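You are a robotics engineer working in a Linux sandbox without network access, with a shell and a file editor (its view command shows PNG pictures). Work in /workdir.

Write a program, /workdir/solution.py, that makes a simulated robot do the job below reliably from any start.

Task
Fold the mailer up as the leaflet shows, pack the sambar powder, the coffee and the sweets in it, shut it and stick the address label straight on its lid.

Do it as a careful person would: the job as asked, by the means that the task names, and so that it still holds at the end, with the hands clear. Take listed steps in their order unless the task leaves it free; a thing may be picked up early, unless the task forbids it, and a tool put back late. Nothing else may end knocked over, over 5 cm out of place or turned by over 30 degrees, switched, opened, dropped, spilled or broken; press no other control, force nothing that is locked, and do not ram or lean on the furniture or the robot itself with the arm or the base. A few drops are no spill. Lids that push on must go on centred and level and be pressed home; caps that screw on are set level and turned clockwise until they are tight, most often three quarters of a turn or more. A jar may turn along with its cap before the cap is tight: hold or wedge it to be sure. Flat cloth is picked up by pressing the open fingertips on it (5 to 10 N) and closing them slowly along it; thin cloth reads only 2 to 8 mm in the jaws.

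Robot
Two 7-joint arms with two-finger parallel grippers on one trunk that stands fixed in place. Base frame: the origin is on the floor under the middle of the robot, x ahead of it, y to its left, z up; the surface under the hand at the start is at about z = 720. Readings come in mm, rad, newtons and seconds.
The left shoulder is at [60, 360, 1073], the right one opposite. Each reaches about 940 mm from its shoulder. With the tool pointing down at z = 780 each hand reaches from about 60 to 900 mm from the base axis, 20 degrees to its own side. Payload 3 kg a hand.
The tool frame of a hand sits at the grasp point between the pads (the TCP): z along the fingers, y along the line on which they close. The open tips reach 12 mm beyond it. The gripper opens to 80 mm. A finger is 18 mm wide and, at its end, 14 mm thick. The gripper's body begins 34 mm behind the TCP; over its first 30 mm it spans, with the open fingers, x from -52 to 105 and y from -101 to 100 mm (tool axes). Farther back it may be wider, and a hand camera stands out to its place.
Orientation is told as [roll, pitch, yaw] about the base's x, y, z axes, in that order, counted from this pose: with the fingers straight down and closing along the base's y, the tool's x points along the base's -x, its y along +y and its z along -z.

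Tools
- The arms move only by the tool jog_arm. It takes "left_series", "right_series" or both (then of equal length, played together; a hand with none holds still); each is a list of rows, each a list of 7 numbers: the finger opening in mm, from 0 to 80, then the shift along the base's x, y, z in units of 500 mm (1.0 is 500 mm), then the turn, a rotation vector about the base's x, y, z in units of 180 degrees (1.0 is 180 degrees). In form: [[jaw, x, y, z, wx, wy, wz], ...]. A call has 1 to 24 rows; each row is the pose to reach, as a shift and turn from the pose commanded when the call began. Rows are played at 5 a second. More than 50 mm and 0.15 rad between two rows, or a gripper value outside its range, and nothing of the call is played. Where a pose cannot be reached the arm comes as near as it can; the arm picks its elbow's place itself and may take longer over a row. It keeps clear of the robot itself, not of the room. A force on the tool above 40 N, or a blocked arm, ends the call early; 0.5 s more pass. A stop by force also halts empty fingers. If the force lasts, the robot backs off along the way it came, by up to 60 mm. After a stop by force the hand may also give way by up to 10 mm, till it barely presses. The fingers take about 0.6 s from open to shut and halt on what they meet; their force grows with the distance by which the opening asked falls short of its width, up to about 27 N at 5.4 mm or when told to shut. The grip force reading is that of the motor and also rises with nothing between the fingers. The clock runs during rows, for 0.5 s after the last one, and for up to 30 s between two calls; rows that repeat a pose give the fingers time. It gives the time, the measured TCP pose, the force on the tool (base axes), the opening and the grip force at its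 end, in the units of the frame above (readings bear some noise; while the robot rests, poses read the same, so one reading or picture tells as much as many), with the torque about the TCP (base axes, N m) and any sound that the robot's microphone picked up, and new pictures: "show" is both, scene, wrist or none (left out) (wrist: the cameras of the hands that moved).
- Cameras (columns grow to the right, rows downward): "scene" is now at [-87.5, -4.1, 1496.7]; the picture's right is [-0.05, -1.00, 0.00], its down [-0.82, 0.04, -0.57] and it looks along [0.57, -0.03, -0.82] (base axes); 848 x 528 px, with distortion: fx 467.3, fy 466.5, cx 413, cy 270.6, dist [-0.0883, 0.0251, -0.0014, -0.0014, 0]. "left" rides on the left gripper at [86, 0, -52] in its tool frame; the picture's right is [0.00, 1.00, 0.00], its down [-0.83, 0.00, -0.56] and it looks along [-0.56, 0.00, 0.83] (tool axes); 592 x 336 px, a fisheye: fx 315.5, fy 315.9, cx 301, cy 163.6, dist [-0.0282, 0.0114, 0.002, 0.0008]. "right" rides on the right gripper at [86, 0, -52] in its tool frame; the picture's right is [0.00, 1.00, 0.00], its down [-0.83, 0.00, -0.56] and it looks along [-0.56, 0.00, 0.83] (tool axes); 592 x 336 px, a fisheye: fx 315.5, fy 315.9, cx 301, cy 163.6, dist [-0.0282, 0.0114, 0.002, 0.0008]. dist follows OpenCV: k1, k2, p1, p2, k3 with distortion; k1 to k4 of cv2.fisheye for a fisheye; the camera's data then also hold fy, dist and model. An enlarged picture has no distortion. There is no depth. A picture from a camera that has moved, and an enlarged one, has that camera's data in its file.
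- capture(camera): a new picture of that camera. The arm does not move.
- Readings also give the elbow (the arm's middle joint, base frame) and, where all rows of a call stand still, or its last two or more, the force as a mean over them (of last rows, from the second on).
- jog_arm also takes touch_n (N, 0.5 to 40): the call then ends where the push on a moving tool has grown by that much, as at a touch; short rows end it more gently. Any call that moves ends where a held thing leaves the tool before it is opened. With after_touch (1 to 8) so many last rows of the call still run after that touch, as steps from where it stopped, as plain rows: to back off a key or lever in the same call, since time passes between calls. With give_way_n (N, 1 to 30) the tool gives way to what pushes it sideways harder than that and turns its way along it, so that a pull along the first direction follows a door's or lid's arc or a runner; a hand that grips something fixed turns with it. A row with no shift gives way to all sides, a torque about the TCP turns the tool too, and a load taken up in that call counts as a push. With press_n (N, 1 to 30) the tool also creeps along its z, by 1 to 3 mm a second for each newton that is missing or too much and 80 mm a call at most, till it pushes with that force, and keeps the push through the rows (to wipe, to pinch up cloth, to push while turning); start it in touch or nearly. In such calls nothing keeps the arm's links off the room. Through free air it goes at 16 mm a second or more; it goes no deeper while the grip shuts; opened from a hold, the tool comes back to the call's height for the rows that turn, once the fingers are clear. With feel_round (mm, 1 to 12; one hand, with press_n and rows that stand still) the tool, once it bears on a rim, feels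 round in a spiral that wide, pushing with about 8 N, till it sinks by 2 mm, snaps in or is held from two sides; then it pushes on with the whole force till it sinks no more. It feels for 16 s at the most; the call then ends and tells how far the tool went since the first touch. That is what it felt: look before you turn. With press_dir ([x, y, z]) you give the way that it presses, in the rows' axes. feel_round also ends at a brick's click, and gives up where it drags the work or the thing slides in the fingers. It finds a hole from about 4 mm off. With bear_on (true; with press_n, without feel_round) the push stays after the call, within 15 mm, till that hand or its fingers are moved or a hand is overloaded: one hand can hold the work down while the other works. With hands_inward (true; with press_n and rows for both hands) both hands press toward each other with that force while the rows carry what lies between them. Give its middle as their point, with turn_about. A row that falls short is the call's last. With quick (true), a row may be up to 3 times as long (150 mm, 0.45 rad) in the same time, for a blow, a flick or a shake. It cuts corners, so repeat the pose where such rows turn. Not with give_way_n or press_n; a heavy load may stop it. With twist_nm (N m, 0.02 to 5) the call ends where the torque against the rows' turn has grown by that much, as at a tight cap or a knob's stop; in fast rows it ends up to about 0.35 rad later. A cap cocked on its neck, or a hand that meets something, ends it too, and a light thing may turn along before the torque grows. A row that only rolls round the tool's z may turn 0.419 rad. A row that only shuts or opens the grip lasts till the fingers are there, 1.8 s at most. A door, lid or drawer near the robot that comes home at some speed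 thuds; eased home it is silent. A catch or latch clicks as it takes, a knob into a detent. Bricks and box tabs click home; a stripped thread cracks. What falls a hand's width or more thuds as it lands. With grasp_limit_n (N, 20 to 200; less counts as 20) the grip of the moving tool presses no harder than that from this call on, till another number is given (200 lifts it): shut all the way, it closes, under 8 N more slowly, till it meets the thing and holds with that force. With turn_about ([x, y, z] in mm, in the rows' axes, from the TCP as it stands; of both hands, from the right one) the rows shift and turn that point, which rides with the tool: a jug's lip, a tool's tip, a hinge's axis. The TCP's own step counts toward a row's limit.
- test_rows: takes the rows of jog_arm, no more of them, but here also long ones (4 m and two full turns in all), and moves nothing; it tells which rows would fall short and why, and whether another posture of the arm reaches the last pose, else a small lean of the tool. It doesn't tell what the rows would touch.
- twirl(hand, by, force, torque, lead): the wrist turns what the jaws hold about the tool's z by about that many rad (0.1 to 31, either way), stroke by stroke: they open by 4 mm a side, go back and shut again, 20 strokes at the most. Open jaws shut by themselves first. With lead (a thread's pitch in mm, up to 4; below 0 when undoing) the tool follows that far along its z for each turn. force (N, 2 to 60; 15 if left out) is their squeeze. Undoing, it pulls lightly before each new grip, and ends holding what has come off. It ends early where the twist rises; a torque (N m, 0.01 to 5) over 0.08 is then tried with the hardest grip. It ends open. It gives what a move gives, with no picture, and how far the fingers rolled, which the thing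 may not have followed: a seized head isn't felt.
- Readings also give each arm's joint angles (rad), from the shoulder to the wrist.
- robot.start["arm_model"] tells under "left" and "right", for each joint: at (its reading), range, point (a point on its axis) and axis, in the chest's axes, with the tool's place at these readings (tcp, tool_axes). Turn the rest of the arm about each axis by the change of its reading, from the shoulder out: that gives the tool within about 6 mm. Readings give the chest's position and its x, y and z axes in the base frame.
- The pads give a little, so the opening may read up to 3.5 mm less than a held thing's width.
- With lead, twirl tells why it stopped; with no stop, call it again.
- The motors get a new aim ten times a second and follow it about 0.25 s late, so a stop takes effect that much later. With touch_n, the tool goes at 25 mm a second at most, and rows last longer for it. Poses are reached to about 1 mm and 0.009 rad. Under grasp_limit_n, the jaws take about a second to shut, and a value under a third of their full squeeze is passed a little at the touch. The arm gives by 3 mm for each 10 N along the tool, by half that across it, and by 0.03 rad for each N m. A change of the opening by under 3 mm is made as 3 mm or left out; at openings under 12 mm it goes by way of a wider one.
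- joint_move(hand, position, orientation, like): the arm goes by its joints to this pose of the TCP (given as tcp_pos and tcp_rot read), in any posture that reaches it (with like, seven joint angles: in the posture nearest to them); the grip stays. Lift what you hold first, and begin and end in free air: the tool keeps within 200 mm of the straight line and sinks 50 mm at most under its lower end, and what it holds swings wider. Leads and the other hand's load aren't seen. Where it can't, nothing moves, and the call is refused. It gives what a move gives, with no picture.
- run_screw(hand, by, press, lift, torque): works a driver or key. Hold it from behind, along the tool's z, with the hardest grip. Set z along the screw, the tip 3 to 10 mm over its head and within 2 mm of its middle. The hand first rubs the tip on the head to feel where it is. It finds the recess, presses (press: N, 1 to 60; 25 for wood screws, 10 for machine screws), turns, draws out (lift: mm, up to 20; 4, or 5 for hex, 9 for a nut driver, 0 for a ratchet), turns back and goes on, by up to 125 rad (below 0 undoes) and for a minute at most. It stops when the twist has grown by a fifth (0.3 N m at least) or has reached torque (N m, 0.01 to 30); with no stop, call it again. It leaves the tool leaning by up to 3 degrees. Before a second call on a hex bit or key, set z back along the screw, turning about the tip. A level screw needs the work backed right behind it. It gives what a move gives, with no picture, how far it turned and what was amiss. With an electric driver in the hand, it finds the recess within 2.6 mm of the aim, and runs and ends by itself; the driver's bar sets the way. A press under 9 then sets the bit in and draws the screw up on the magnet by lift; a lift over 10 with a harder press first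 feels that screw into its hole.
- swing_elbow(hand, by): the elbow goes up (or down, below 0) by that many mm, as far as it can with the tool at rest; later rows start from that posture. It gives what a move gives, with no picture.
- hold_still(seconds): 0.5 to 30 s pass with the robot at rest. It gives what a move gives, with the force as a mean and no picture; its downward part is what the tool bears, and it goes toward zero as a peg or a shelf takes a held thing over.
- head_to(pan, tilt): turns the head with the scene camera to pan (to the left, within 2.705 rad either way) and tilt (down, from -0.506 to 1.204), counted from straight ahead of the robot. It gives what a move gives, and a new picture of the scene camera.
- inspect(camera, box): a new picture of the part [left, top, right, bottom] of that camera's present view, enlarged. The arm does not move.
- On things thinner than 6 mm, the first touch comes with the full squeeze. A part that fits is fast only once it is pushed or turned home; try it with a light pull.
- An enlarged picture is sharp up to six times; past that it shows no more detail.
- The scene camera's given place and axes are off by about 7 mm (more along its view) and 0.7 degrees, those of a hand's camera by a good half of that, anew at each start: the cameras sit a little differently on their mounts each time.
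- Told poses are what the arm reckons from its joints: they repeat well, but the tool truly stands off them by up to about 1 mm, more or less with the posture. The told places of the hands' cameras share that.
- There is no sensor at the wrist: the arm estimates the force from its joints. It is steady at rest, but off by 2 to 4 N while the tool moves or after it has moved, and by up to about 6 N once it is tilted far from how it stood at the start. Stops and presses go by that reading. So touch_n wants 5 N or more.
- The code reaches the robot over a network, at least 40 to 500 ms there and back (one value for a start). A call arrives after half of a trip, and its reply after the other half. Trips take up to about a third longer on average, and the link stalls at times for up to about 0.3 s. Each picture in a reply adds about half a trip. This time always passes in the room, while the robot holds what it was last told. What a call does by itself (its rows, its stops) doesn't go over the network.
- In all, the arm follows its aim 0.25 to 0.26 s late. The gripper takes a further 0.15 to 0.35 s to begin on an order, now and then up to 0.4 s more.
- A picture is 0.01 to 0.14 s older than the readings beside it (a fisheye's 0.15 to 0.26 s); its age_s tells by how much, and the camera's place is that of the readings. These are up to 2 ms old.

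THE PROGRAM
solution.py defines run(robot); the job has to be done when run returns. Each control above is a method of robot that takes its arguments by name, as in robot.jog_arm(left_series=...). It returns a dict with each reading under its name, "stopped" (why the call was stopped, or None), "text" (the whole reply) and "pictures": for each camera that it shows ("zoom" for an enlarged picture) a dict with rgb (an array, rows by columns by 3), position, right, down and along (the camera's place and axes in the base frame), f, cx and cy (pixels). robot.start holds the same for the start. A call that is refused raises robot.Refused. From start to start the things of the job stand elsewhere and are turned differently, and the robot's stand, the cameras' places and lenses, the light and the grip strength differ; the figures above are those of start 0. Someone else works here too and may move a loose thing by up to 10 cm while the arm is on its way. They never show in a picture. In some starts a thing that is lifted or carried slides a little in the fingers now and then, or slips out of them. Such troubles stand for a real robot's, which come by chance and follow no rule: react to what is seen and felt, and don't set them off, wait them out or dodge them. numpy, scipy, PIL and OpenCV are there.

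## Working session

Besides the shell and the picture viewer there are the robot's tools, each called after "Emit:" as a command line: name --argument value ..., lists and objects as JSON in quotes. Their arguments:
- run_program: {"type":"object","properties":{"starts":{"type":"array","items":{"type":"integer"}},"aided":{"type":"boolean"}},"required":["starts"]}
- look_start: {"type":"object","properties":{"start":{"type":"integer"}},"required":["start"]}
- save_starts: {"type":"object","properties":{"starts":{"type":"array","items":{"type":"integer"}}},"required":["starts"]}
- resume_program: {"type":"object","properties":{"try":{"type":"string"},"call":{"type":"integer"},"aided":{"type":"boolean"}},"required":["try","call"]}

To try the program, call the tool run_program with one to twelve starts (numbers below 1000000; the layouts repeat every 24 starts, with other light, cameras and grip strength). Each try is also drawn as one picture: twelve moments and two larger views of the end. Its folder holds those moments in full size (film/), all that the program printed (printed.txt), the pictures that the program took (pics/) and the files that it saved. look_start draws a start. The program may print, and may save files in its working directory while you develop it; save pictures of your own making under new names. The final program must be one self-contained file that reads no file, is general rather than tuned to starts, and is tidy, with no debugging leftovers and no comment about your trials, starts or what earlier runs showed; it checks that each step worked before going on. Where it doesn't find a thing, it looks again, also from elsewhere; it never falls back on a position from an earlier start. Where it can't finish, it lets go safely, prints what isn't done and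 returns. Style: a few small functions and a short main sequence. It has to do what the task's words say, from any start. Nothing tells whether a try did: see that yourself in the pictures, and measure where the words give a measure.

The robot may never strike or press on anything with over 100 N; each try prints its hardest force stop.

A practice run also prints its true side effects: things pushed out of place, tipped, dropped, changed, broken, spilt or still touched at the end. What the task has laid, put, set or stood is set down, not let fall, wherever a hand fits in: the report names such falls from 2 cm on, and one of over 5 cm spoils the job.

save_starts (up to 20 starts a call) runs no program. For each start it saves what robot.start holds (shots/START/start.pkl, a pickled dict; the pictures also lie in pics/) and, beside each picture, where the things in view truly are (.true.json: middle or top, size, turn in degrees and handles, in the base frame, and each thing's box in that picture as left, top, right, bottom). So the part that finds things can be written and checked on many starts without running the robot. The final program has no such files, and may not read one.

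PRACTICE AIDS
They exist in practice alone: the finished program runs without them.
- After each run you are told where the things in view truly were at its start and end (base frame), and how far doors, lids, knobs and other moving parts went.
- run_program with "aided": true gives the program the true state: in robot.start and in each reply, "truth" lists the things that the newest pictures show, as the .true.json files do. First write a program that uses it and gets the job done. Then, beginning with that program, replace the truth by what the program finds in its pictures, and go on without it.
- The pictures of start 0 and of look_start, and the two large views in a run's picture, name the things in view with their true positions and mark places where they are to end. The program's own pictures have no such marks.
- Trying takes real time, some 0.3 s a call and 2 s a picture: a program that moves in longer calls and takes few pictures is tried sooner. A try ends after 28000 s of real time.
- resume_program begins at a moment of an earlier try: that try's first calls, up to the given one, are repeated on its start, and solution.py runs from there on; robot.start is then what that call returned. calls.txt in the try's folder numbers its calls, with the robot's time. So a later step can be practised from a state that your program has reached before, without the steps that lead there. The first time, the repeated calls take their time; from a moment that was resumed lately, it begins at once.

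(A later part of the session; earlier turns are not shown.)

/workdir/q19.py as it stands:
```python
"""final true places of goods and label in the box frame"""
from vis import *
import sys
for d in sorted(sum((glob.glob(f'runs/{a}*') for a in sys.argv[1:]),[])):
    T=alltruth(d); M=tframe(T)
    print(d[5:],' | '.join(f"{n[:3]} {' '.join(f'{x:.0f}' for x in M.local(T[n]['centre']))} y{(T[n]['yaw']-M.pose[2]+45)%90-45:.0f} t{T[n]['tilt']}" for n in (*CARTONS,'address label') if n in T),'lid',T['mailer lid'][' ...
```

```bash
cd /workdir && cat p5_label.py p6_plan.py p7_main.py p9_run.py m7.py mkfinal
```

```text
# ---------------------------------------------------------------- the label

def label_grip(F, u, v, z, jaw=0, step=SLOW, slope=45, slip=np.zeros(5)):
    """The hand from the side, the label in its jaws sloping up toward the front; the point is the lower pad's top corner."""
    R = rot(X, 90 - slope)
    return F.way((u, v, z) - R @ (slip[0], 0, slip[1]), R @ rot(slip[2:], -1) @ attitude(-90, 66), jaw, step, (9, -jaw / 2, TIP))


def approach_label(arms, A):
    """Brings a hand beside the label: the right, unless it would meet the robot's body on its way in."""
    path = (60, 110, 220), (70, 10, 130), (52, -40, 66), (11, -40, 66)
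    hand = 'right' if arms.can_reach('right', [label_grip(A, *point, 60) for point in path]) else 'left'
    if hand == 'left':
        arms.move('right', [hover(HOME, 540, 80, 260)])
    arms.move(hand, [label_grip(A.of(hand), *point, 60, FAST) for point in path[:2]])
    return hand


def peel_label(arms, hand, A):
    """Lifts the label's free end with one finger, shuts the other on it and peels it off the feeder."""
    arms.move(hand, [label_grip(A, 55, -32, 110, 60, 25), label_grip(A, 52, -32, 66, 60, 25), label_grip(A, 11, -32, 66, 60, 8),
                     label_grip(A, 11, -30, 90, 60, 3)])
    arms.move(hand, [label_grip(A, 11, -30, 90, jaw) for jaw in (52, 44, 36, 28, 20, 13, 6, 0, 0, 0)])
    arms.move(hand, [label_grip(A, 11, -27, 112, step=3), label_grip(A, 11, -14, 134, step=3), label_grip(A, 11, 25, 180, step=8)])


def hang_label(arms, eyes, hand):
    """Lets the label hang before the head's camera. Gives its slip in the jaws: two shifts and three turns."""
    A = eyes.M.of(hand).moved(20, 30).of(hand)
    arms.move(hand, [label_grip(A, 11, -30, 200, 0, 25, slope) for slope in (60, 90)])
    view = eyes.zoom(A.world((0, -30, 160)), 50)
    u, v = np.mgrid[-36:37, -48.5:49]
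    u, v = (part[(u < 3) | (v > 0)] for part in (u, v))
    rim = np.clip(np.maximum(abs(u) - 30, abs(v) - 42.5) + 0.5, 0, 1)

    def unlike(slip):
        points = np.dstack([u - 11 + slip[0], 0 * u, slip[1] - 36.5 - v]) @ rot(slip[2:], -1) + (11, -30, 200)
        return -np.corrcoef(sample(view.colours, view.project(A.world(points)))[0, :, 2], rim)[0, 1]

    best = optimize.minimize(unlike, np.zeros(5), method='Nelder-Mead', options={'initial_simplex': 8 * np.eye(6, 5), 'xatol': 0.1})
    if not best.fun < -0.65:
        raise Trouble('the label is not in the jaws')
    return best.x


def dab(A, u, v):
    """Waypoints that press the label down with the fingertips."""
    R = attitude(-90, -20)
    return [A.way((u, v, z), R, 0, step, foremost(R, -Z)) for z, step in ((78, BRISK), (67, CREEP), (67, CREEP), (67, CREEP), (78, SLOW))]


def lay_label(arms, hand, A, slip):
    """Sets the label's far edge on the lid, holds it there with the other hand, lets the near end down and presses it all over."""
    def at(v, z, slope, jaw=0, step=3, u=11):
        return label_grip(A, u, v, z, jaw, step, slope, slip)

    other = OTHER[hand]
    arms.move(hand, [at(-5, 190, 54, step=25), at(-5, 146, 54, step=10), at(-5, 135, 54), at(-19, 121, 60), at(-17, 110, 76)])
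    arms.move(other, [A.way((-60, 35, 130), attitude(-90, -20))] + dab(A, -10, 35)[:-1])
    arms.move(hand, [at(-17, 110, 76, 13)] * 2 + [at(-70, 105, 76, 60)])
    arms.move(hand, [at(-72, 160, 76, 50, 25, 160), hover(A)])
    arms.move(other, dab(A, -10, 35)[-1:] + [way for v in (28, 9, -10, -29) for u in (0, -21, 21) for way in dab(A, u, v)])
    arms.move(other, [arms.raised(other, 60, 20), hover(A.of(other))])


# ---------------------------------------------------------------- finding room on the table

MAP = Frame(550, 0, -90), 0, (750, 400), 5
AREAS = {                                                        # rectangles in the mailer's frame: u from, to, v from, to
    'base': [(-90, 90, -60, 60)], 'left': [(-240, -100, -60, 60)], 'right': [(100, 240, -60, 60)],
    'flat': [(-140, 140, -100, 200), (-80, 80, 210, 290)],
    'at the back': [(100, 300, 210, 310), (0, 200, 330, 330)], 'at the left': [(-270, -210, -60, 80)],
    'at the right': [(160, 260, -120, 140), (275, 355, -50, 30), (280, 300, 50, 90)], 'all round': [(-200, 160, -100, 100)]}


def survey(arms, eyes):
    """Finds the blank, and learns from several views of it how the cameras sit and where the table is free."""
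    everywhere = HOME, eyes.folds, (204, 402), range(-180, 180, 4)
    middle = HOME.moved(-0.6 * search_mailer(eyes.scene, *everywhere).pose[1], 0)
    arms.move_both({hand: [middle.of(hand).way((280, 0, 260), attitude(40), 80)] for hand in SIDE})
    arms.unwind('right', arms.at['right'], ELBOW_OUT)
    eyes.scene = eyes.view('scene')
    eyes.M = search_mailer(eyes.scene, *everywhere)
    views, middle = eyes.views(), Frame(*eyes.M.moved(0, 50).pose[:2], -90)
    for point, yaw in (((130, 40, 120), 115), ((190, -40, 170), 80), ((150, -10, 130), -10)):
        arms.move_both({hand: [middle.of(hand).way(point, attitude(yaw), 80)] for hand in SIDE})
        views += [eyes.view(hand) for hand in SIDE]
    eyes.M = fit_mailer(views, eyes.M, eyes.folds, reaches=(25, 14))[0]
    eyes.M = fit_mailer(views, eyes.M, eyes.folds, cameras=eyes.cameras.values())[0]
    if min(clearness([view], eyes.M, eyes.folds).mean() for view in views) < 0.45:
        raise Trouble('the views of the blank do not agree')
    eyes.room = room_on_table(views + [eyes.scene], eyes.M)


def room_on_table(views, M):
    """A map of how far each spot is from anything but bare table and the blank."""
    spots = level_grid(*MAP)
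    free = np.isfinite(cast(M, panel_poses({}), views[0].eye, spots)[0])
    for view in views:
        wood = np.float32((np.abs(view.colours) < (0.35, 0.7, 0.22)).all(2))
        steep = np.linalg.norm(spots - view.eye, axis=2) < 2 * (view.eye[2] - TABLE)
        free |= (view.from_above(wood, *MAP) > 0.9) & steep
    free = ndimage.median_filter(free, 5)
    return np.float32(ndimage.distance_transform_edt(free) - ndimage.distance_transform_edt(~free)) * MAP[3]


def crowding(room, poses, areas, margin):
    """For each pose of the mailer, by how much things reach into the margin round some rectangles of its frame."""
    spots = np.concatenate([(np.arange(u0, u1 + 1, 20)[:, None] + 1j * np.arange(v0, v1 + 1, 20)).ravel()
                            for name in areas for u0, u1, v0, v1 in AREAS[name]])
    spots = (poses[:, :2] @ [1, 1j])[:, None] + spots * np.exp(1j * np.radians(poses[:, 2:]))
    cells = (MAP[0].local(np.dstack([spots.real, spots.imag, spots.real]))[..., :2] + MAP[2]) / MAP[3]
    return np.linalg.norm(np.clip(margin - sample(room, cells), 0, None) * (spots.real > 310), axis=1)


def best_place(eyes, flaps, hands):
    """The pose in easy reach that leaves room for the mailer and the hands, and that the mailer can be slid to."""
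    now, mailer = eyes.M.pose, ['base'] + flaps
    poses = np.vstack([now, np.mgrid[450:541:10, -150:201:10, -106:-79:2].reshape(3, -1).T])
    x, y, yaw = poses.T
    cost = ((x - 498 + 0.15 * y) / 9) ** 4 + ((yaw + 92 + y / 30) / 2.5) ** 4 + (y / 35) ** 2 + 3 * (poses != now).any(1)
    cost += sum(crowding(eyes.room, now + part * (poses - now), mailer, 10) for part in (0.2, 0.4, 0.6, 0.8)) / 2
    return Frame(*poses[np.argmin(cost + crowding(eyes.room, poses, mailer + [hands], 25))])


# ---------------------------------------------------------------- the stages; each can be begun anew

def begin(arms, eyes, *doubtful, left=ELBOW_UP, right=ELBOW_OUT):
    """Brings both hands beside the mailer, with the wrists out of each other's way, and looks at it."""
    for hand, posture in (('left', left), ('right', right)):
        arms.unwind(hand, hover(eyes.M.of(hand)), posture)
    return eyes.look(*doubtful)


def aside(M):
    """The left elbow goes the farther out, the farther to the left the mailer lies."""
    return ELBOW_ASIDE + np.clip((M.pose[1] - 60) / 140, 0, 1) * (ELBOW_OUT - ELBOW_ASIDE)


def hold(arms, eyes, hand, *where):
    hold_front(arms, eyes.M, hand, *where)
    eyes.folds['front'] = 90
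    return eyes.confirm()


def place_blank(arms, eyes):
    M = eyes.look()
    goal = best_place(eyes, ['left', 'right', 'flat'], 'at the back')
    if not goal.near(M, 1):
        drag(arms, M, goal)
        eyes.M = goal
    arms.move_both({hand: [hover(goal.of(hand))] for hand in SIDE})
    if not eyes.look().near(goal, 15):
        raise Trouble('the blank has not followed the hands')


def place_box(arms, eyes, holder, goal):
    if not goal.near(eyes.M, 1):
        carry(arms, holder, eyes.M, goal)
        eyes.M = goal
        eyes.confirm()
    return eyes.M


def fold_front(arms, eyes):
    M = begin(arms, eyes, 'front', right=ELBOW_IN)
    arms.move('left', pressing(M.of('left'), -15, 30, rot(Z, -26.5) @ attitude(0, 0, 35), 60, 7))
    if eyes.folds['front'] < 20:
        pry_front(arms, eyes.expect('front', 0, 20))
        eyes.expect('front', 32, 13)
    crease_front(arms, eyes.M)
    arms.move('left', lift_off(arms, 'left') + [hover(M.of('left'))])
    eyes.expect('front', 80, 12)


def fold_back(arms, eyes):
    M = begin(arms, eyes, 'back', left=aside(eyes.M))
    flat = eyes.folds['back'] < 45
    if flat:
        M = hold(arms, eyes, 'left', 30, 5)
        lift_back(arms, M)
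    arms.move('left', pressing(M.of('left'), 196, 0, attitude(90, 10), 70, 9))
    if flat:
        swing_back(arms, M)
        M = eyes.expect('back', 60, 15)
    crease_back(arms, M)
    arms.move_both({'left': lift_off(arms, 'left') + [hover(M.of('left'))], 'right': [hover(M)]})
    eyes.expect('back', 85, 10)


def fold_side(arms, eyes, hand):
    """Turns the two ears in and rolls the side wall over them, till its tabs click into the base."""
    parts = back_ear, front_ear, outer, top, _ = [f'{hand} {part}' for part in ('back ear', 'front ear', 'outer', 'top', 'inner')]
    begin(arms, eyes, *([outer, top] if eyes.folds[outer] > 25 else [outer, back_ear, front_ear]), left=aside(eyes.M))
    hold(arms, eyes, OTHER[hand])
    flaps = [side for side in SIDE if eyes.folds[side + ' inner'] < 80]
    place_box(arms, eyes, OTHER[hand], best_place(eyes, flaps, 'at the ' + hand))
    arms.unwind(hand, hover(eyes.M.of(hand)), aside(eyes.M) if hand == 'left' else ELBOW_OUT)
    if eyes.folds[outer] < 25:
        for ear, push in ((back_ear, push_back_ear), (front_ear, push_front_ear)):
            if eyes.folds[ear] < 76:
                push(arms, eyes.M, hand)
                eyes.expect(ear, 85, 20)
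        raise_side(arms, eyes.M, hand)
        eyes.expect(outer, 48, 20)
    if eyes.folds['back'] < 85:
        square_back(arms, eyes.M, hand)
        eyes.expect('back', 86, 9)
    eyes.folds.update(dict.fromkeys(parts[2:], 55.0))
    roll_side(arms, eyes.M, hand)
    eyes.settle('front', 'back', *parts)
    eyes.look()
    if hand == 'right':
        place_box(arms, eyes, 'left', best_place(eyes, [], 'all round'))
    let_go(arms, eyes.M, OTHER[hand])


def seek(arms, eyes, scout, patch, z, approach):
    """Finds a thing on one hand's side of the table, and again from close by. Gives the hand that is there, and the thing's frame."""
    for u, v in ((380, -50), (220, -80), (470, 40)):
        arms.move(scout, [HOME.of(scout).way((u, v, 260), attitude(0, 0, 20), 80)])
        found, score = find_patch(eyes.view(scout), patch, HOME.of(scout).moved(u, v + 70), z, 300)
        for _ in range(3):
            if score < 0.5:
                break
            aim, hand = found, approach(arms, found)
            found, score = find_patch(eyes.view(hand), patch, aim, z, 130)
            if score > 0.5 and found.near(aim, 20):
                return hand, found
    raise Trouble('it is nowhere to be seen')


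def make_way(arms, eyes, C):
    """Slides the box away from a carton that lies too near it for the hand."""
    spot = eyes.M.local(C.origin)[:2]
    away = spot.clip((-93, -54), (93, 54)) - spot
    if 0 < np.linalg.norm(away) < 95:
        arms.move('left', [hover(eyes.M.of('left'))])
        M = hold(arms, eyes, 'right')
        let_go(arms, place_box(arms, eyes, 'right', M.moved(*away * (105 / np.linalg.norm(away) - 1))), 'right')
        arms.move('right', [hover(eyes.M, 330)])
        approach_carton(arms, C)


def stow(arms, eyes, patch, u, least):
    """Checks that the carton lies in the box, and slides one at the side into its place, clear of the lid's flaps."""
    M = eyes.M
    found, score = find_patch(eyes.view('left'), patch, M.moved(u, 0), 21, 40, 40)
    spot, goal = M.local(found.origin), M.moved(1.04 * u, 2)
    if score > 0.55 and spot[0] * u > 1200 and np.linalg.norm(goal.local(found.origin) / (4, 9, 1)) > 1:
        shove(arms, over_place(M.moved(0, spot[1]), spot[0], 24, 0, inward=0), goal.origin - found.origin)
    arms.move('left', [over_place(M, u, 120, 48, 25), M.way((0.9 * u, -40, 150), UPRIGHT), hover(M.of('left'))])
    if score < least:
        raise Trouble('the carton has not come into the box')


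def pack(arms, eyes, patch, u):
    arms.move('right', [hover(begin(arms, eyes, left=ELBOW_IN), 330)])
    _, C = seek(arms, eyes, 'left', patch, 24, approach_carton)
    make_way(arms, eyes, C)
    C, top = gauge_carton(arms, eyes, patch, C)
    pick(arms, C, top)
    try:
        put(arms, eyes.M, u)
    except Trouble:
        put_back(arms, C, top)
        arms.move('left', [arms.at_height('left', 120, 25), hover(eyes.M.of('left')), over_place(eyes.M, u, 120, 48)], grasp_limit_n=200)
        stow(arms, eyes, patch, u, 0.57)
    else:
        stow(arms, eyes, patch, u, 0.3)


def fold_in_wing(arms, eyes, hand):
    begin(arms, eyes, hand + ' wing')
    hold(arms, eyes, OTHER[hand], 22, 5)
    M = place_box(arms, eyes, OTHER[hand], best_place(eyes, [], 'all round'))
    fold_wing(arms, M, hand)
    let_go(arms, M, OTHER[hand])
    eyes.expect(hand + ' wing', 95, 12)


def fold_tuck(arms, eyes):
    M = begin(arms, eyes, 'lid', 'tuck', right=ELBOW_UP)
    if eyes.folds['tuck'] < 38:
        crease_tuck(arms, M, (eyes.folds['tuck'], eyes.folds['lid']))
        arms.move('right', [hover(M, 260, z=210)])
        eyes.expect('tuck', 50, 14)


def shut(arms, eyes):
    M = begin(arms, eyes, 'lid', 'tuck')
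    if eyes.folds['lid'] < 68:
        tuck_in(arms, M, eyes.folds['lid'])
    else:
        arms.move('right', [over_lid(M, 13, 135, 0, 61, 25)])
    press_lid(arms, M)
    eyes.folds['tuck'] = 90
    eyes.expect('lid', 90, 5)


def take_label(arms, eyes):
    begin(arms, eyes, right=ELBOW_UP)
    hand, A = seek(arms, eyes, 'right', ON_FEEDER, 75, approach_label)
    peel_label(arms, hand, A.of(hand))
    hang_label(arms, eyes, hand)
    arms.labeller = hand


def stick_label(arms, eyes):
    hand = arms.labeller
    arms.move(OTHER[hand], [hover(eyes.M.of(OTHER[hand]))])
    lay_label(arms, hand, eyes.look().moved(18, 0).of(hand), hang_label(arms, eyes, hand))
    goal = eyes.expect('lid', 90, 5).moved(18, 0)
    found, score = find_patch(eyes.zoom(goal.world(70 * Z), 50), ON_CARD, goal, 70, 20, 30)
    if score < 0.5 or not found.near(goal, 10):
        raise Trouble('the label does not lie straight on the lid')


STAGES = [('find the blank', survey), ('make room round it', place_blank),
          ('fold the front wall', fold_front), ('fold the back wall', fold_back),
          ('fold the left side', fold_side, 'left'), ('fold the right side', fold_side, 'right'),
          *[(f'pack the {name}', pack, CARTONS[name], u) for name, u in zip(CARTONS, (46, -46, 0))],
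          *[(f'fold the {hand} wing', fold_in_wing, hand) for hand in SIDE],
          ('fold the tuck flap', fold_tuck), ('shut the lid', shut),
          ('peel the label off', take_label), ('stick the label on', stick_label)]


def retreat(arms, eyes):
    """Lets go of the card and draws each hand back along its fingers, up and to its own side."""
    for hand in sorted(SIDE, key=lambda each: 1 < arms.gap(each) < 5):
        with suppress(Trouble, arms.robot.Refused):
            if 1 < arms.gap(hand) < 30:
                arms.move(hand, arms.jaws(hand, 45, 45), grasp_limit_n=200)
            arms.move(hand, [arms.drawn_back(hand, 70, BRISK)])
            arms.move(hand, [arms.at_height(hand, 280), hover(eyes.M.of(hand), z=280)])
        with suppress(arms.robot.Refused):
            arms.swing(hand, hover(eyes.M.of(hand), z=280), ELBOW_ASIDE)


def attempt(arms, eyes, name, stage, *details):
    for _ in range(5):
        try:
            stage(arms, eyes, *details)
            return True
        except (Trouble, arms.robot.Refused) as trouble:
            print(f'Could not {name}: {trouble}')
            retreat(arms, eyes)
    return False


def run(robot):
    arms, eyes = Arms(robot), Eyes(robot)
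    for done, stage in enumerate(STAGES):
        if not attempt(arms, eyes, *stage):
            print('Not done:', ', '.join(name for name, *_ in STAGES[done:]))
            return
    print('The mailer is folded, packed, shut and labelled.')

DROPS=[([515.2, 246.9, 971.2],{46:(-125,-104,46),-46:(-58,1,94),0:(0,1,94)}),([434.9, 283.6, 1034.9],{46:(37,-8,94),0:(-40,-104,80)})]
_put=put
def put(arms,M,u):
    for p,D in DROPS:
        if np.abs(np.subtract(p,arms.robot.start['left_tcp_pos'])).max()<1 and u in D:
            d=D.pop(u); path=[(-220,-40,46),(-125,-104,46),(0.9*u,-104,94)][:1+(d[0]>-120)+(d[0]>-120 and d[1]>-100)]+[d]
            arms.move('left',[over_carton(M.moved(*s),z,0,30) for *s,z in path]+[over_carton(M.moved(*d[:2]),d[2],60)]*2); log('  DROP',d)
            raise Trouble('dropped')
    _put(arms,M,u)
_lay=lay_label
def lay_label(arms,hand,A,slip):
    mv=arms.move; o=[]
    def move(*a,**k):
        mv(*a,**k); EYES.zoom(A.world((0,0,80)),60); t=SPY.truth['address label']
        o.append(f"({' '.join(f'{x:.0f}' for x in A.local(t['centre']))} y{t['yaw']-A.pose[2]:.0f})")
    arms.move=move
    try: _lay(arms,hand,A,slip)
    finally: del arms.move; log('   LAY',*o)
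_shove=shove
def shove(arms,way,by): log('   SHOVE',EYES.M.axes.T.dot(by).round(1)); _shove(arms,way,by)
FIRST,LAST=0,99
def main(arms,eyes):
    if RESUME and RESUME['stage']>5: eyes.settle(*[n for n in PANELS if n not in carried_by('lid')+['base']])
    for k,stage in enumerate(STAGES):
        if (RESUME['stage'] if RESUME else FIRST)<=k<=LAST:
            log(f'## {k} {stage[0]} @{arms.robot.n}')
            if not attempt(arms,eyes,*stage): log('GAVE UP'); return
#!/bin/bash
cat /workdir/p[0-9]_*.py > /workdir/solution.py; wc -l /workdir/solution.py
```

Emit:
run_program --starts '[24,29,26,34,27,32]' --aided true

```text
start 24: the program ran to its end; ended at 1108 s after 632 calls; force stops 8, the hardest at 51 N; side effects: parcel coffee was dropped, not set down; parcel sweet was dropped, not set down; coffee was let fall 8 cm into its place; sweets was let fall 8 cm into its place; picture: runs/089_start24/film.png
truly, at the start (base frame, mm): mailer middle [494.0, -84.0, 721.0], turned -129.0 degrees; sambar powder middle [461.0, 183.0, 738.0], turned 35.0 degrees; mailer inside top [497.0, -86.0, 723.0], turned -129.0 degrees; coffee middle [407.0, 249.0, 738.0], turned 39.0 degrees; sweets middle [354.0, 314.0, 738.0], turned 43.0 degrees; address label middle [454.0, -413.0, 795.0], turned -104.0 degrees; parcel goods board middle [407.0, 249.0, 724.0], turned 39.0 degrees; mailer lid middle [630.0, -195.0, 721.0], turned to -0.0 degrees (shut 90.0, open 0.0); mailer back wall middle [562.0, -140.0, 721.0], turned to -0.0 degrees (shut 90.0, open 0.0); mailer right lid wing middle [561.0, -278.0, 721.0], turned to 0.0 degrees (shut 90.0, open 0.0); mailer tuck flap middle [694.0, -247.0, 721.0], turned to -0.0 degrees (shut 90.0, open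 0.0); mailer right back ear middle [489.0, -227.0, 721.0], turned to 0.0 degrees (shut 90.0, open 0.0); mailer left lid wing middle [697.0, -111.0, 721.0], turned to 0.0 degrees (shut 90.0, open 0.0); mailer left front ear middle [498.0, 60.0, 721.0], turned to -0.0 degrees (shut 90.0, open 0.0); mailer left back ear middle [633.0, -50.0, 721.0], turned to 0.0 degrees (shut 90.0, open 0.0); mailer left inner wall middle [622.0, 74.0, 721.0], turned to 0.0 degrees (shut 90.0, open 0.0)
truly, at the end (base frame, mm): mailer middle [518.0, -108.0, 721.0], turned -89.0 degrees; sambar powder middle [518.0, -157.0, 732.0], turned 2.0 degrees; sweets middle [512.0, -111.0, 732.0], turned 1.0 degrees; address label middle [454.0, -413.0, 795.0], turned -104.0 degrees; mailer left wall top middle [516.0, -18.0, 791.0], turned to 88.0 degrees (shut 90.0, open 0.0); mailer right wall top middle [520.0, -198.0, 791.0], turned to 88.4 degrees (shut 90.0, open 0.0); label feeder middle [494.0, -423.0, 757.0], turned -104.0 degrees; mailer right lid wing middle [518.0, -189.0, 775.0], turned to 93.2 degrees (shut 90.0, open 0.0); mailer left lid wing middle [514.0, -30.0, 776.0], turned to 97.5 degrees (shut 90.0, open 0.0); mailer left outer wall middle [516.0, -15.0, 756.0], turned to 89.6 degrees (shut 90.0, open 0.0); mailer right outer wall middle [520.0, -202.0, 756.0], turned to 89.6 degrees (shut 90.0, open 0.0); mailer left front ear middle [486.0, -19.0, 755.0], turned to 89.5 degrees (shut 90.0, open 0.0); mailer left inner wall middle [516.0, -22.0, 757.0], turned to 91.4 degrees (shut 90.0, open 0.0); mailer right inner wall middle [520.0, -195.0, 757.0], turned to 91.0 degrees (shut 90.0, open 0.0); mailer lid middle [520.0, -108.0, 800.0], turned to 79.0 degrees (shut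 90.0, open 0.0); parcel goods board middle [405.0, 256.0, 724.0], turned 39.0 degrees
truly, parts that move: mailer lid turns from 90 (shut) to 0 (open) degrees: -0 at the start, -1.6 to 79.4 on the way, 79 at the end; mailer back wall turns from 90 (shut) to 0 (open) degrees: -0 at the start, -0 to 145.9 on the way, 90.1 at the end; mailer right lid wing turns from 90 (shut) to 0 (open) degrees: 0 at the start, 0 to 161.4 on the way, 93.2 at the end; mailer tuck flap turns from 90 (shut) to 0 (open) degrees: -0 at the start, -0 to 117.3 on the way, 98.9 at the end; mailer right back ear turns from 90 (shut) to 0 (open) degrees: 0 at the start, -22.5 to 158.8 on the way, 89.5 at the end; mailer left lid wing turns from 90 (shut) to 0 (open) degrees: 0 at the start, 0 to 160.6 on the way, 97.5 at the end; mailer left front ear turns from 90 (shut) to 0 (open) degrees: -0 at the start, -0 to 150.5 on the way, 89.5 at the end; mailer left back ear turns from 90 (shut) to 0 (open) degrees: 0 at the start, -22.5 to 145.6 on the way, 89.5 at the end

start 29: the program ran to its end; ended at 1097 s after 599 calls; force stops 0; side effects: parcel podi was dropped, not set down; sambar powder was let fall 8 cm into its place; picture: runs/089_start29/film.png
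truly, at the start (base frame, mm): mailer middle [489.0, -22.0, 721.0], turned -83.0 degrees; sambar powder middle [494.0, 397.0, 738.0], turned -135.0 degrees; mailer inside top [493.0, -22.0, 723.0], turned -83.0 degrees; coffee middle [558.0, 342.0, 738.0], turned -131.0 degrees; sweets middle [623.0, 287.0, 738.0], turned -127.0 degrees; address label middle [505.0, -467.0, 795.0], turned -46.0 degrees; mailer right back ear middle [590.0, -124.0, 721.0], turned to 0.0 degrees (shut 90.0, open 0.0); mailer right wall top middle [510.0, -187.0, 721.0], turned to 0.0 degrees (shut 90.0, open 0.0); mailer right outer wall middle [505.0, -149.0, 721.0], turned to -0.0 degrees (shut 90.0, open 0.0); mailer right inner wall middle [515.0, -224.0, 721.0], turned to 0.0 degrees (shut 90.0, open 0.0); mailer right lid wing middle [677.0, -107.0, 721.0], turned to 0.0 degrees (shut 90.0, open 0.0); mailer back wall middle [577.0, -11.0, 721.0], turned to -0.0 degrees (shut 90.0, open 0.0); mailer right front ear middle [417.0, -146.0, 721.0], turned to -0.0 degrees (shut 90.0, open 0.0); mailer lid middle [663.0, 0.0, 721.0], turned to -0.0 degrees (shut 90.0, open 0.0); mailer left inner wall middle [464.0, 179.0, 721.0], turned to 0.0 degrees (shut 90.0, open 0.0); mailer front wall middle [402.0, -34.0, 721.0], turned to 0.0 degrees (shut 90.0, open 0.0)
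truly, at the end (base frame, mm): mailer middle [514.0, -1.0, 721.0], turned -93.0 degrees; address label middle [511.0, -18.0, 790.0], turned -92.0 degrees; mailer left wall top middle [518.0, 89.0, 791.0], turned to 88.2 degrees (shut 90.0, open 0.0); mailer left outer wall middle [518.0, 92.0, 756.0], turned to 89.6 degrees (shut 90.0, open 0.0); mailer left front ear middle [488.0, 90.0, 755.0], turned to 89.5 degrees (shut 90.0, open 0.0); mailer left inner wall middle [518.0, 85.0, 757.0], turned to 91.2 degrees (shut 90.0, open 0.0); mailer left lid wing middle [519.0, 79.0, 763.0], turned to 94.2 degrees (shut 90.0, open 0.0); mailer right wall top middle [509.0, -91.0, 791.0], turned to 89.0 degrees (shut 90.0, open 0.0); mailer right outer wall middle [509.0, -95.0, 756.0], turned to 89.6 degrees (shut 90.0, open 0.0); mailer right front ear middle [479.0, -90.0, 755.0], turned to 89.5 degrees (shut 90.0, open 0.0); mailer right inner wall middle [509.0, -88.0, 757.0], turned to 90.4 degrees (shut 90.0, open 0.0); mailer right lid wing middle [512.0, -81.0, 763.0], turned to 94.5 degrees (shut 90.0, open 0.0); parcel goods board middle [558.0, 342.0, 724.0], turned -131.0 degrees; label feeder middle [535.0, -438.0, 757.0], turned -46.0 degrees; mailer lid middle [514.0, -1.0, 788.0], turned to 91.5 degrees (shut 90.0, open 0.0); mailer front wall middle [459.0, 1.0, 756.0], turned to 89.4 degrees (shut 90.0, open 0.0)
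truly, parts that move: mailer right back ear turns from 90 (shut) to 0 (open) degrees: 0 at the start, -21 to 157.1 on the way, 89.5 at the end; mailer right wall top turns from 90 (shut) to 0 (open) degrees: 0 at the start, 0 to 98.9 on the way, 89 at the end; mailer right outer wall turns from 90 (shut) to 0 (open) degrees: -0 at the start, -0 to 90.4 on the way, 89.6 at the end; mailer right inner wall turns from 90 (shut) to 0 (open) degrees: 0 at the start, 0 to 100.5 on the way, 90.4 at the end; mailer right lid wing turns from 90 (shut) to 0 (open) degrees: 0 at the start, 0 to 159.9 on the way, 94.5 at the end; mailer back wall turns from 90 (shut) to 0 (open) degrees: -0 at the start, -0 to 145.4 on the way, 91 at the end; mailer right front ear turns from 90 (shut) to 0 (open) degrees: -0 at the start, -0 to 151.8 on the way, 89.5 at the end; mailer lid turns from 90 (shut) to 0 (open) degrees: -0 at the start, -1.4 to 91.5 on the way, 91.5 at the end

start 26: the program ran to its end; ended at 991 s after 531 calls; force stops 0; side effects: none; picture: runs/089_start26/film.png
truly, at the start (base frame, mm): mailer middle [481.0, 63.0, 721.0], turned -83.0 degrees; sambar powder middle [364.0, 361.0, 738.0], turned 4.0 degrees; mailer inside top [485.0, 63.0, 723.0], turned -83.0 degrees; coffee middle [353.0, 446.0, 738.0], turned 8.0 degrees; sweets middle [342.0, 530.0, 738.0], turned 12.0 degrees; address label middle [490.0, -301.0, 795.0], turned -78.0 degrees; mailer right lid wing middle [667.0, -24.0, 721.0], turned to 0.0 degrees (shut 90.0, open 0.0); mailer right back ear middle [581.0, -40.0, 721.0], turned to 0.0 degrees (shut 90.0, open 0.0); mailer lid middle [655.0, 83.0, 721.0], turned to -0.0 degrees (shut 90.0, open 0.0);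 mailer back wall middle [569.0, 73.0, 721.0], turned to -0.0 degrees (shut 90.0, open 0.0); mailer right outer wall middle [496.0, -64.0, 721.0], turned to -0.0 degrees (shut 90.0, open 0.0); parcel goods board middle [353.0, 446.0, 724.0], turned 8.0 degrees; mailer right wall top middle [500.0, -102.0, 721.0], turned to 0.0 degrees (shut 90.0, open 0.0); mailer tuck flap middle [738.0, 92.0, 721.0], turned to -0.0 degrees (shut 90.0, open 0.0); mailer right inner wall middle [504.0, -139.0, 721.0], turned to 0.0 degrees (shut 90.0, open 0.0); mailer left lid wing middle [643.0, 190.0, 721.0], turned to 0.0 degrees (shut 90.0, open 0.0)
truly, at the end (base frame, mm): mailer middle [510.0, 2.0, 721.0], turned -92.0 degrees; address label middle [510.0, -16.0, 790.0], turned -91.0 degrees; label feeder middle [531.0, -291.0, 757.0], turned -78.0 degrees; mailer left wall top middle [513.0, 92.0, 791.0], turned to 88.6 degrees (shut 90.0, open 0.0); mailer left outer wall middle [513.0, 96.0, 756.0], turned to 89.6 degrees (shut 90.0, open 0.0); mailer left front ear middle [483.0, 93.0, 755.0], turned to 89.5 degrees (shut 90.0, open 0.0); mailer left lid wing middle [515.0, 83.0, 763.0], turned to 93.4 degrees (shut 90.0, open 0.0); mailer left inner wall middle [513.0, 89.0, 757.0], turned to 90.8 degrees (shut 90.0, open 0.0); mailer right wall top middle [507.0, -88.0, 791.0], turned to 88.2 degrees (shut 90.0, open 0.0); mailer right outer wall middle [507.0, -91.0, 756.0], turned to 89.6 degrees (shut 90.0, open 0.0); mailer right front ear middle [476.0, -87.0, 755.0], turned to 89.5 degrees (shut 90.0, open 0.0); mailer right inner wall middle [507.0, -84.0, 757.0], turned to 91.2 degrees (shut 90.0, open 0.0); mailer right lid wing middle [509.0, -78.0, 763.0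], turned to 93.4 degrees (shut 90.0, open 0.0); mailer lid middle [510.0, 2.0, 788.0], turned to 91.5 degrees (shut 90.0, open 0.0); mailer front wall middle [456.0, 4.0, 756.0], turned to 89.3 degrees (shut 90.0, open 0.0); mailer tuck flap middle [459.0, 4.0, 755.0], turned to 88.1 degrees (shut 90.0, open 0.0)
truly, parts that move: mailer right lid wing turns from 90 (shut) to 0 (open) degrees: 0 at the start, 0 to 161.2 on the way, 93.4 at the end; mailer right back ear turns from 90 (shut) to 0 (open) degrees: 0 at the start, -18.7 to 158.3 on the way, 89.5 at the end; mailer lid turns from 90 (shut) to 0 (open) degrees: -0 at the start, -1.8 to 91.5 on the way, 91.5 at the end; mailer back wall turns from 90 (shut) to 0 (open) degrees: -0 at the start, -0 to 144.5 on the way, 91 at the end; mailer right outer wall turns from 90 (shut) to 0 (open) degrees: -0 at the start, -0.8 to 90.4 on the way, 89.6 at the end; mailer right wall top turns from 90 (shut) to 0 (open) degrees: 0 at the start, -0.2 to 99 on the way, 88.2 at the end; mailer tuck flap turns from 90 (shut) to 0 (open) degrees: -0 at the start, -0 to 117.6 on the way, 88.1 at the end; mailer right inner wall turns from 90 (shut) to 0 (open) degrees: 0 at the start, -0.2 to 104.4 on the way, 91.2 at the end

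start 34: the program ran to its end; ended at 1035 s after 537 calls; force stops 0; side effects: none; picture: runs/089_start34/film.png
truly, at the start (base frame, mm): mailer middle [479.0, 59.0, 721.0], turned -159.0 degrees; sambar powder middle [450.0, 468.0, 738.0], turned -163.0 degrees; mailer inside top [481.0, 55.0, 723.0], turned -159.0 degrees; coffee middle [480.0, 389.0, 738.0], turned -159.0 degrees; sweets middle [511.0, 309.0, 738.0], turned -155.0 degrees; address label middle [507.0, -375.0, 795.0], turned -99.0 degrees; parcel goods board middle [480.0, 389.0, 724.0], turned -159.0 degrees; mailer back wall middle [510.0, -24.0, 721.0], turned to -0.0 degrees (shut 90.0, open 0.0); mailer lid middle [541.0, -106.0, 721.0], turned to -0.0 degrees (shut 90.0, open 0.0); mailer right back ear middle [403.0, -63.0, 721.0], turned to 0.0 degrees (shut 90.0, open 0.0); mailer right lid wing middle [440.0, -143.0, 721.0], turned to 0.0 degrees (shut 90.0, open 0.0); mailer right outer wall middle [359.0, 13.0, 721.0], turned to -0.0 degrees (shut 90.0, open 0.0); mailer tuck flap middle [570.0, -183.0, 721.0], turned to -0.0 degrees (shut 90.0, open 0.0); mailer left back ear middle [616.0, 17.0, 721.0], turned to 0.0 degrees (shut 90.0, open 0.0); mailer left lid wing middle [642.0, -67.0, 721.0], turned to 0.0 degrees (shut 90.0, open 0.0); mailer right wall top middle [324.0, 0.0, 721.0], turned to -0.0 degrees (shut 90.0, open 0.0)
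truly, at the end (base frame, mm): mailer middle [510.0, 2.0, 721.0], turned -92.0 degrees; address label middle [508.0, -17.0, 790.0], turned -91.0 degrees; mailer left wall top middle [513.0, 92.0, 791.0], turned to 87.9 degrees (shut 90.0, open 0.0); mailer left outer wall middle [513.0, 95.0, 756.0], turned to 89.6 degrees (shut 90.0, open 0.0); mailer left front ear middle [482.0, 93.0, 755.0], turned to 89.5 degrees (shut 90.0, open 0.0); mailer left inner wall middle [513.0, 88.0, 757.0], turned to 91.5 degrees (shut 90.0, open 0.0); mailer left lid wing middle [514.0, 82.0, 763.0], turned to 94.1 degrees (shut 90.0, open 0.0); mailer right wall top middle [508.0, -89.0, 791.0], turned to 88.7 degrees (shut 90.0, open 0.0); label feeder middle [548.0, -381.0, 757.0], turned -99.0 degrees; mailer right outer wall middle [507.0, -92.0, 756.0], turned to 89.6 degrees (shut 90.0, open 0.0); mailer right front ear middle [477.0, -88.0, 755.0], turned to 89.5 degrees (shut 90.0, open 0.0); mailer right inner wall middle [508.0, -85.0, 757.0], turned to 90.7 degrees (shut 90.0, open 0.0); mailer right lid wing middle [510.0, -79.0, 763.0], turned to 94.4 degrees (shut 90.0, open 0.0); parcel goods board middle [480.0, 389.0, 724.0], turned -159.0 degrees; mailer lid middle [510.0, 2.0, 788.0], turned to 91.5 degrees (shut 90.0, open 0.0); mailer front wall middle [456.0, 3.0, 756.0], turned to 89.3 degrees (shut 90.0, open 0.0)
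truly, parts that move: mailer back wall turns from 90 (shut) to 0 (open) degrees: -0 at the start, -0 to 146.1 on the way, 91 at the end; mailer lid turns from 90 (shut) to 0 (open) degrees: -0 at the start, -1.5 to 91.5 on the way, 91.5 at the end; mailer right back ear turns from 90 (shut) to 0 (open) degrees: 0 at the start, -22.9 to 158.3 on the way, 89.5 at the end; mailer right lid wing turns from 90 (shut) to 0 (open) degrees: 0 at the start, 0 to 159.7 on the way, 94.4 at the end; mailer right outer wall turns from 90 (shut) to 0 (open) degrees: -0 at the start, -0.7 to 90.4 on the way, 89.6 at the end; mailer tuck flap turns from 90 (shut) to 0 (open) degrees: -0 at the start, -0 to 116.9 on the way, 88.1 at the end; mailer left back ear turns from 90 (shut) to 0 (open) degrees: 0 at the start, -22.9 to 144.5 on the way, 89.5 at the end; mailer left lid wing turns from 90 (shut) to 0 (open) degrees: 0 at the start, 0 to 159.6 on the way, 94.1 at the end

start 27: the program ran to its end; ended at 945 s after 532 calls; force stops 0; side effects: none; picture: runs/089_start27/film.png
truly, at the start (base frame, mm): mailer middle [375.0, 193.0, 721.0], turned -90.0 degrees; sambar powder middle [432.0, 492.0, 738.0], turned -36.0 degrees; mailer inside top [379.0, 193.0, 723.0], turned -90.0 degrees; coffee middle [478.0, 563.0, 738.0], turned -32.0 degrees; sweets middle [524.0, 635.0, 738.0], turned -28.0 degrees; address label middle [338.0, -176.0, 795.0], turned -120.0 degrees; mailer right back ear middle [463.0, 80.0, 721.0], turned to 0.0 degrees (shut 90.0, open 0.0); mailer right lid wing middle [551.0, 87.0, 721.0], turned to 0.0 degrees (shut 90.0, open 0.0); mailer right outer wall middle [376.0, 65.0, 721.0], turned to -0.0 degrees (shut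 90.0, open 0.0); mailer right wall top middle [376.0, 27.0, 721.0], turned to 0.0 degrees (shut 90.0, open 0.0); mailer right inner wall middle [376.0, -10.0, 721.0], turned to 0.0 degrees (shut 90.0, open 0.0); mailer back wall middle [463.0, 194.0, 721.0], turned to -0.0 degrees (shut 90.0, open 0.0); mailer lid middle [550.0, 195.0, 721.0], turned to -0.0 degrees (shut 90.0, open 0.0); mailer right front ear middle [288.0, 79.0, 721.0], turned to -0.0 degrees (shut 90.0, open 0.0); parcel goods board middle [478.0, 563.0, 724.0], turned -32.0 degrees; mailer tuck flap middle [633.0, 195.0, 721.0], turned to -0.0 degrees (shut 90.0, open 0.0)
truly, at the end (base frame, mm): mailer middle [498.0, 50.0, 721.0], turned -95.0 degrees; address label middle [495.0, 33.0, 790.0], turned -96.0 degrees; label feeder middle [373.0, -196.0, 757.0], turned -119.0 degrees; mailer left wall top middle [506.0, 140.0, 791.0], turned to 88.6 degrees (shut 90.0, open 0.0); mailer left outer wall middle [506.0, 143.0, 756.0], turned to 89.6 degrees (shut 90.0, open 0.0); mailer left front ear middle [475.0, 142.0, 755.0], turned to 89.5 degrees (shut 90.0, open 0.0); mailer left inner wall middle [505.0, 136.0, 757.0], turned to 90.8 degrees (shut 90.0, open 0.0); mailer left lid wing middle [506.0, 129.0, 763.0], turned to 94.5 degrees (shut 90.0, open 0.0); mailer right wall top middle [490.0, -40.0, 791.0], turned to 85.4 degrees (shut 90.0, open 0.0); mailer right outer wall middle [489.0, -43.0, 756.0], turned to 89.6 degrees (shut 90.0, open 0.0); mailer right front ear middle [459.0, -37.0, 755.0], turned to 89.5 degrees (shut 90.0, open 0.0); mailer right inner wall middle [490.0, -36.0, 757.0], turned to 94.0 degrees (shut 90.0, open 0.0); mailer right lid wing middle [492.0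, -30.0, 763.0], turned to 94.3 degrees (shut 90.0, open 0.0); mailer lid middle [498.0, 50.0, 788.0], turned to 91.5 degrees (shut 90.0, open 0.0); mailer front wall middle [443.0, 55.0, 756.0], turned to 89.4 degrees (shut 90.0, open 0.0); mailer tuck flap middle [446.0, 54.0, 755.0], turned to 88.1 degrees (shut 90.0, open 0.0)
truly, parts that move: mailer right back ear turns from 90 (shut) to 0 (open) degrees: 0 at the start, -19.8 to 158.3 on the way, 89.5 at the end; mailer right lid wing turns from 90 (shut) to 0 (open) degrees: 0 at the start, 0 to 160 on the way, 94.3 at the end; mailer right outer wall turns from 90 (shut) to 0 (open) degrees: -0 at the start, -0.3 to 90.4 on the way, 89.6 at the end; mailer right wall top turns from 90 (shut) to 0 (open) degrees: 0 at the start, 0 to 99.1 on the way, 85.4 at the end; mailer right inner wall turns from 90 (shut) to 0 (open) degrees: 0 at the start, -0.1 to 104.4 on the way, 94 at the end; mailer back wall turns from 90 (shut) to 0 (open) degrees: -0 at the start, -0 to 144.9 on the way, 91 at the end; mailer lid turns from 90 (shut) to 0 (open) degrees: -0 at the start, -1.6 to 91.5 on the way, 91.5 at the end; mailer right front ear turns from 90 (shut) to 0 (open) degrees: -0 at the start, -0 to 150.8 on the way, 89.5 at the end

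start 32: the program ran to its end; ended at 1039 s after 525 calls; force stops 0; side effects: none; picture: runs/089_start32/film.png
truly, at the start (base frame, mm): mailer middle [456.0, 125.0, 721.0], turned -134.0 degrees; sambar powder middle [611.0, 497.0, 738.0], turned 73.0 degrees; mailer inside top [459.0, 122.0, 723.0], turned -134.0 degrees; coffee middle [528.0, 516.0, 738.0], turned 77.0 degrees; sweets middle [445.0, 535.0, 738.0], turned 81.0 degrees; address label middle [441.0, -204.0, 795.0], turned -112.0 degrees; mailer back wall middle [520.0, 63.0, 721.0], turned to -0.0 degrees (shut 90.0, open 0.0); mailer lid middle [582.0, 3.0, 721.0], turned to -0.0 degrees (shut 90.0, open 0.0); mailer left back ear middle [598.0, 146.0, 721.0], turned to 0.0 degrees (shut 90.0, open 0.0); mailer left lid wing middle [657.0, 80.0, 721.0], turned to 0.0 degrees (shut 90.0, open 0.0); mailer right back ear middle [439.0, -18.0, 721.0], turned to 0.0 degrees (shut 90.0, open 0.0); parcel goods board middle [528.0, 516.0, 724.0], turned 77.0 degrees; mailer left outer wall middle [545.0, 217.0, 721.0], turned to -0.0 degrees (shut 90.0, open 0.0); mailer right lid wing middle [507.0, -74.0, 721.0], turned to 0.0 degrees (shut 90.0, open 0.0); mailer left wall top middle [572.0, 244.0, 721.0], turned to 0.0 degrees (shut 90.0, open 0.0); mailer right outer wall middle [367.0, 33.0, 721.0], turned to -0.0 degrees (shut 90.0, open 0.0)
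truly, at the end (base frame, mm): mailer middle [502.0, 39.0, 721.0], turned -94.0 degrees; address label middle [501.0, 20.0, 790.0], turned -99.0 degrees; label feeder middle [479.0, -219.0, 757.0], turned -111.0 degrees; mailer left wall top middle [509.0, 129.0, 791.0], turned to 88.6 degrees (shut 90.0, open 0.0); mailer left outer wall middle [509.0, 132.0, 756.0], turned to 89.6 degrees (shut 90.0, open 0.0); mailer left front ear middle [478.0, 131.0, 755.0], turned to 89.5 degrees (shut 90.0, open 0.0); mailer left inner wall middle [509.0, 125.0, 757.0], turned to 90.8 degrees (shut 90.0, open 0.0); mailer left lid wing middle [510.0, 118.0, 763.0], turned to 94.5 degrees (shut 90.0, open 0.0); mailer right wall top middle [496.0, -51.0, 791.0], turned to 88.2 degrees (shut 90.0, open 0.0); mailer right outer wall middle [496.0, -55.0, 756.0], turned to 89.6 degrees (shut 90.0, open 0.0); mailer right front ear middle [465.0, -49.0, 755.0], turned to 89.5 degrees (shut 90.0, open 0.0); mailer right inner wall middle [496.0, -48.0, 757.0], turned to 91.2 degrees (shut 90.0, open 0.0); mailer right lid wing middle [498.0, -42.0, 763.0], turned to 93.2 degrees (shut 90.0, open 0.0); mailer lid middle [503.0, 39.0, 788.0], turned to 91.5 degrees (shut 90.0, open 0.0); mailer front wall middle [448.0, 43.0, 756.0], turned to 89.4 degrees (shut 90.0, open 0.0); mailer tuck flap middle [451.0, 42.0, 755.0], turned to 88.1 degrees (shut 90.0, open 0.0)
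truly, parts that move: mailer back wall turns from 90 (shut) to 0 (open) degrees: -0 at the start, -0 to 145.3 on the way, 91 at the end; mailer lid turns from 90 (shut) to 0 (open) degrees: -0 at the start, -1.9 to 91.5 on the way, 91.5 at the end; mailer left back ear turns from 90 (shut) to 0 (open) degrees: 0 at the start, -20.8 to 145.5 on the way, 89.5 at the end; mailer left lid wing turns from 90 (shut) to 0 (open) degrees: 0 at the start, 0 to 160.2 on the way, 94.5 at the end; mailer right back ear turns from 90 (shut) to 0 (open) degrees: 0 at the start, -20.8 to 157.8 on the way, 89.5 at the end; mailer left outer wall turns from 90 (shut) to 0 (open) degrees: -0 at the start, -0 to 90.4 on the way, 89.6 at the end; mailer right lid wing turns from 90 (shut) to 0 (open) degrees: 0 at the start, 0 to 162.1 on the way, 93.2 at the end; mailer left wall top turns from 90 (shut) to 0 (open) degrees: 0 at the start, -0.3 to 95 on the way, 88.6 at the end
```

```bash
cd /workdir; ./ls_ 089 170
```

```text
== 089_start24
  [311] >> Could not pack the sambar powder: the carton has not come into the box
  [428] || heard: thud
[486] ? t=812 Q0.60 M(510 -109 -89)
  [541] >> Could not shut the lid: the lid panel stands at 79 degrees, not 90
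  [561] STOP stopped in row 14 (right hand): the force on the tool passed its limit at 42 N (the readings are from after th
  [562] STOP stopped in row 4 (right hand): the force on the tool passed its limit at 47 N (the readings are from after the
  [562] >> Could not shut the lid: stopped in row 4 (right hand): the force on the tool passed its limit at 47 N (the readings are from after the stop); the commanded pos
  [582] STOP stopped in row 14 (right hand): the force on the tool passed its limit at 42 N (the readings are from after th
  [583] STOP stopped in row 4 (right hand): the force on the tool passed its limit at 50 N (the readings are from after the
  [583] >> Could not shut the lid: stopped in row 4 (right hand): the force on the tool passed its limit at 50 N (the readings are from after the stop); the commanded pos
  [603] STOP stopped in row 14 (right hand): the force on the tool passed its limit at 41 N (the readings are from after th
  [604] STOP stopped in row 4 (right hand): the force on the tool passed its limit at 51 N (the readings are from after the
  [604] >> Could not shut the lid: stopped in row 4 (right hand): the force on the tool passed its limit at 51 N (the readings are from after the stop); the commanded pos
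  [624] STOP stopped in row 14 (right hand): the force on the tool passed its limit at 43 N (the readings are from after th
  [625] STOP stopped in row 4 (right hand): the force on the tool passed its limit at 50 N (the readings are from after the
  [625] >> Could not shut the lid: stopped in row 4 (right hand): the force on the tool passed its limit at 50 N (the readings are from after the stop); the commanded pos
GAVE UP
== 089_start26
[248] ?RFE t=457 Q0.83 M(470 111 -98) ERR(0.4 -1.8 0.0) RFE=85
[418] ? t=737 Q0.57 M(500 2 -92)
== 089_start27
[417] ? t=698 Q0.68 M(490 51 -95)
[503]  t=868 Q0.88 M(498 50 -95) t=107/94
== 089_start29
  [369] >> Could not pack the sweets: the carton has not come into the box
[486] ? t=844 Q0.55 M(501 1 -92)
== 089_start32
[412] ? t=775 Q0.67 M(489 41 -94)
== 089_start34
[424] ? t=772 Q0.61 M(500 2 -92)
```

```bash
cd /workdir; python3 q19.py 089; for s in 24 29 26 34 27 32; do echo == $s; ./lg 089_start$s | grep -E "LAY|SHOVE|DROP|slip" | cut -c1-200; done
```

```text
089_start24 sam 49 -1 12 y1 t0 | cof -55 -3 12 y0 t0 | swe 3 -6 12 y0 t0 | add 304 -69 75 y-15 t0 lid -0.6
089_start26 sam 49 -1 12 y-1 t0 | cof -48 -2 12 y0 t0 | swe 0 -1 12 y0 t0 | add 18 1 70 y1 t3 lid 91.5
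089_start27 sam 49 -2 12 y-1 t0 | cof -48 -1 12 y0 t0 | swe 1 -1 12 y0 t0 | add 17 -2 70 y-1 t3 lid 91.5
089_start29 sam 39 -6 12 y0 t0 | cof -50 -2 12 y1 t0 | swe -4 -0 21 y0 t26 | add 17 -2 70 y1 t3 lid 91.5
089_start32 sam 48 -2 12 y-1 t0 | cof -46 1 12 y-1 t0 | swe 1 -1 12 y0 t0 | add 19 0 70 y-5 t3 lid 91.5
089_start34 sam 51 -0 12 y1 t0 | cof -47 -3 12 y1 t0 | swe 2 -2 12 y1 t0 | add 19 -1 70 y1 t3 lid 91.5
== 24
  DROP (-125, -104, 46)
  DROP (-58, 1, 94)
   SHOVE [11.2 -2.   0. ]
  DROP (0, 1, 94)
== 29
  DROP (37, -8, 94)
   SHOVE [11.8  8.   0. ]
  DROP (-40, -104, 80)
   [564] slip [-0.2  1.9 -1.3  0.1  0.9]
   [572] slip [ 0.1  1.3 -1.   0.1  0.8]
   LAY (-0 11 94 y-0) (-0 11 93 y-0) (0 -1 74 y1) (0 -1 73 y1) (0 -1 70 y1) (0 -1 70 y1)
== 26
   [496] slip [-0.1  1.2 -1.6 -1.1  0.9]
   [504] slip [-0.3  1.7 -1.7 -1.2  1.1]
   LAY (0 12 93 y-0) (0 12 93 y-0) (1 1 73 y1) (1 1 74 y1) (1 1 70 y1) (1 1 70 y1)
== 34
   SHOVE [-18.9  -6.1   0. ]
   [502] slip [-0.1  2.4 -0.8 -0.6  0.6]
   [510] slip [-0.5  2.8 -0.6 -0.8  0.5]
   LAY (1 12 94 y1) (1 12 94 y-0) (1 0 71 y1) (1 0 70 y1) (1 -1 70 y1) (1 -1 70 y1)
== 27
   [497] slip [-0.1  0.8 -1.   0.   1.2]
   [505] slip [-0.2  0.9 -0.7 -0.2  1.1]
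   LAY (-1 12 94 y0) (-1 12 93 y0) (1 -0 73 y-1) (1 -0 71 y-1) (1 -1 70 y-1) (1 -1 70 y-1)
== 32
   [490] slip [ 0.3  6.5  1.3 -0.8  3.2]
   [498] slip [-0.2  6.4  0.7 -0.6  4.2]
   LAY (3 13 94 y-6) (3 13 93 y-6) (2 0 73 y-5) (2 1 73 y-5) (2 1 70 y-5) (2 1 70 y-5)
```

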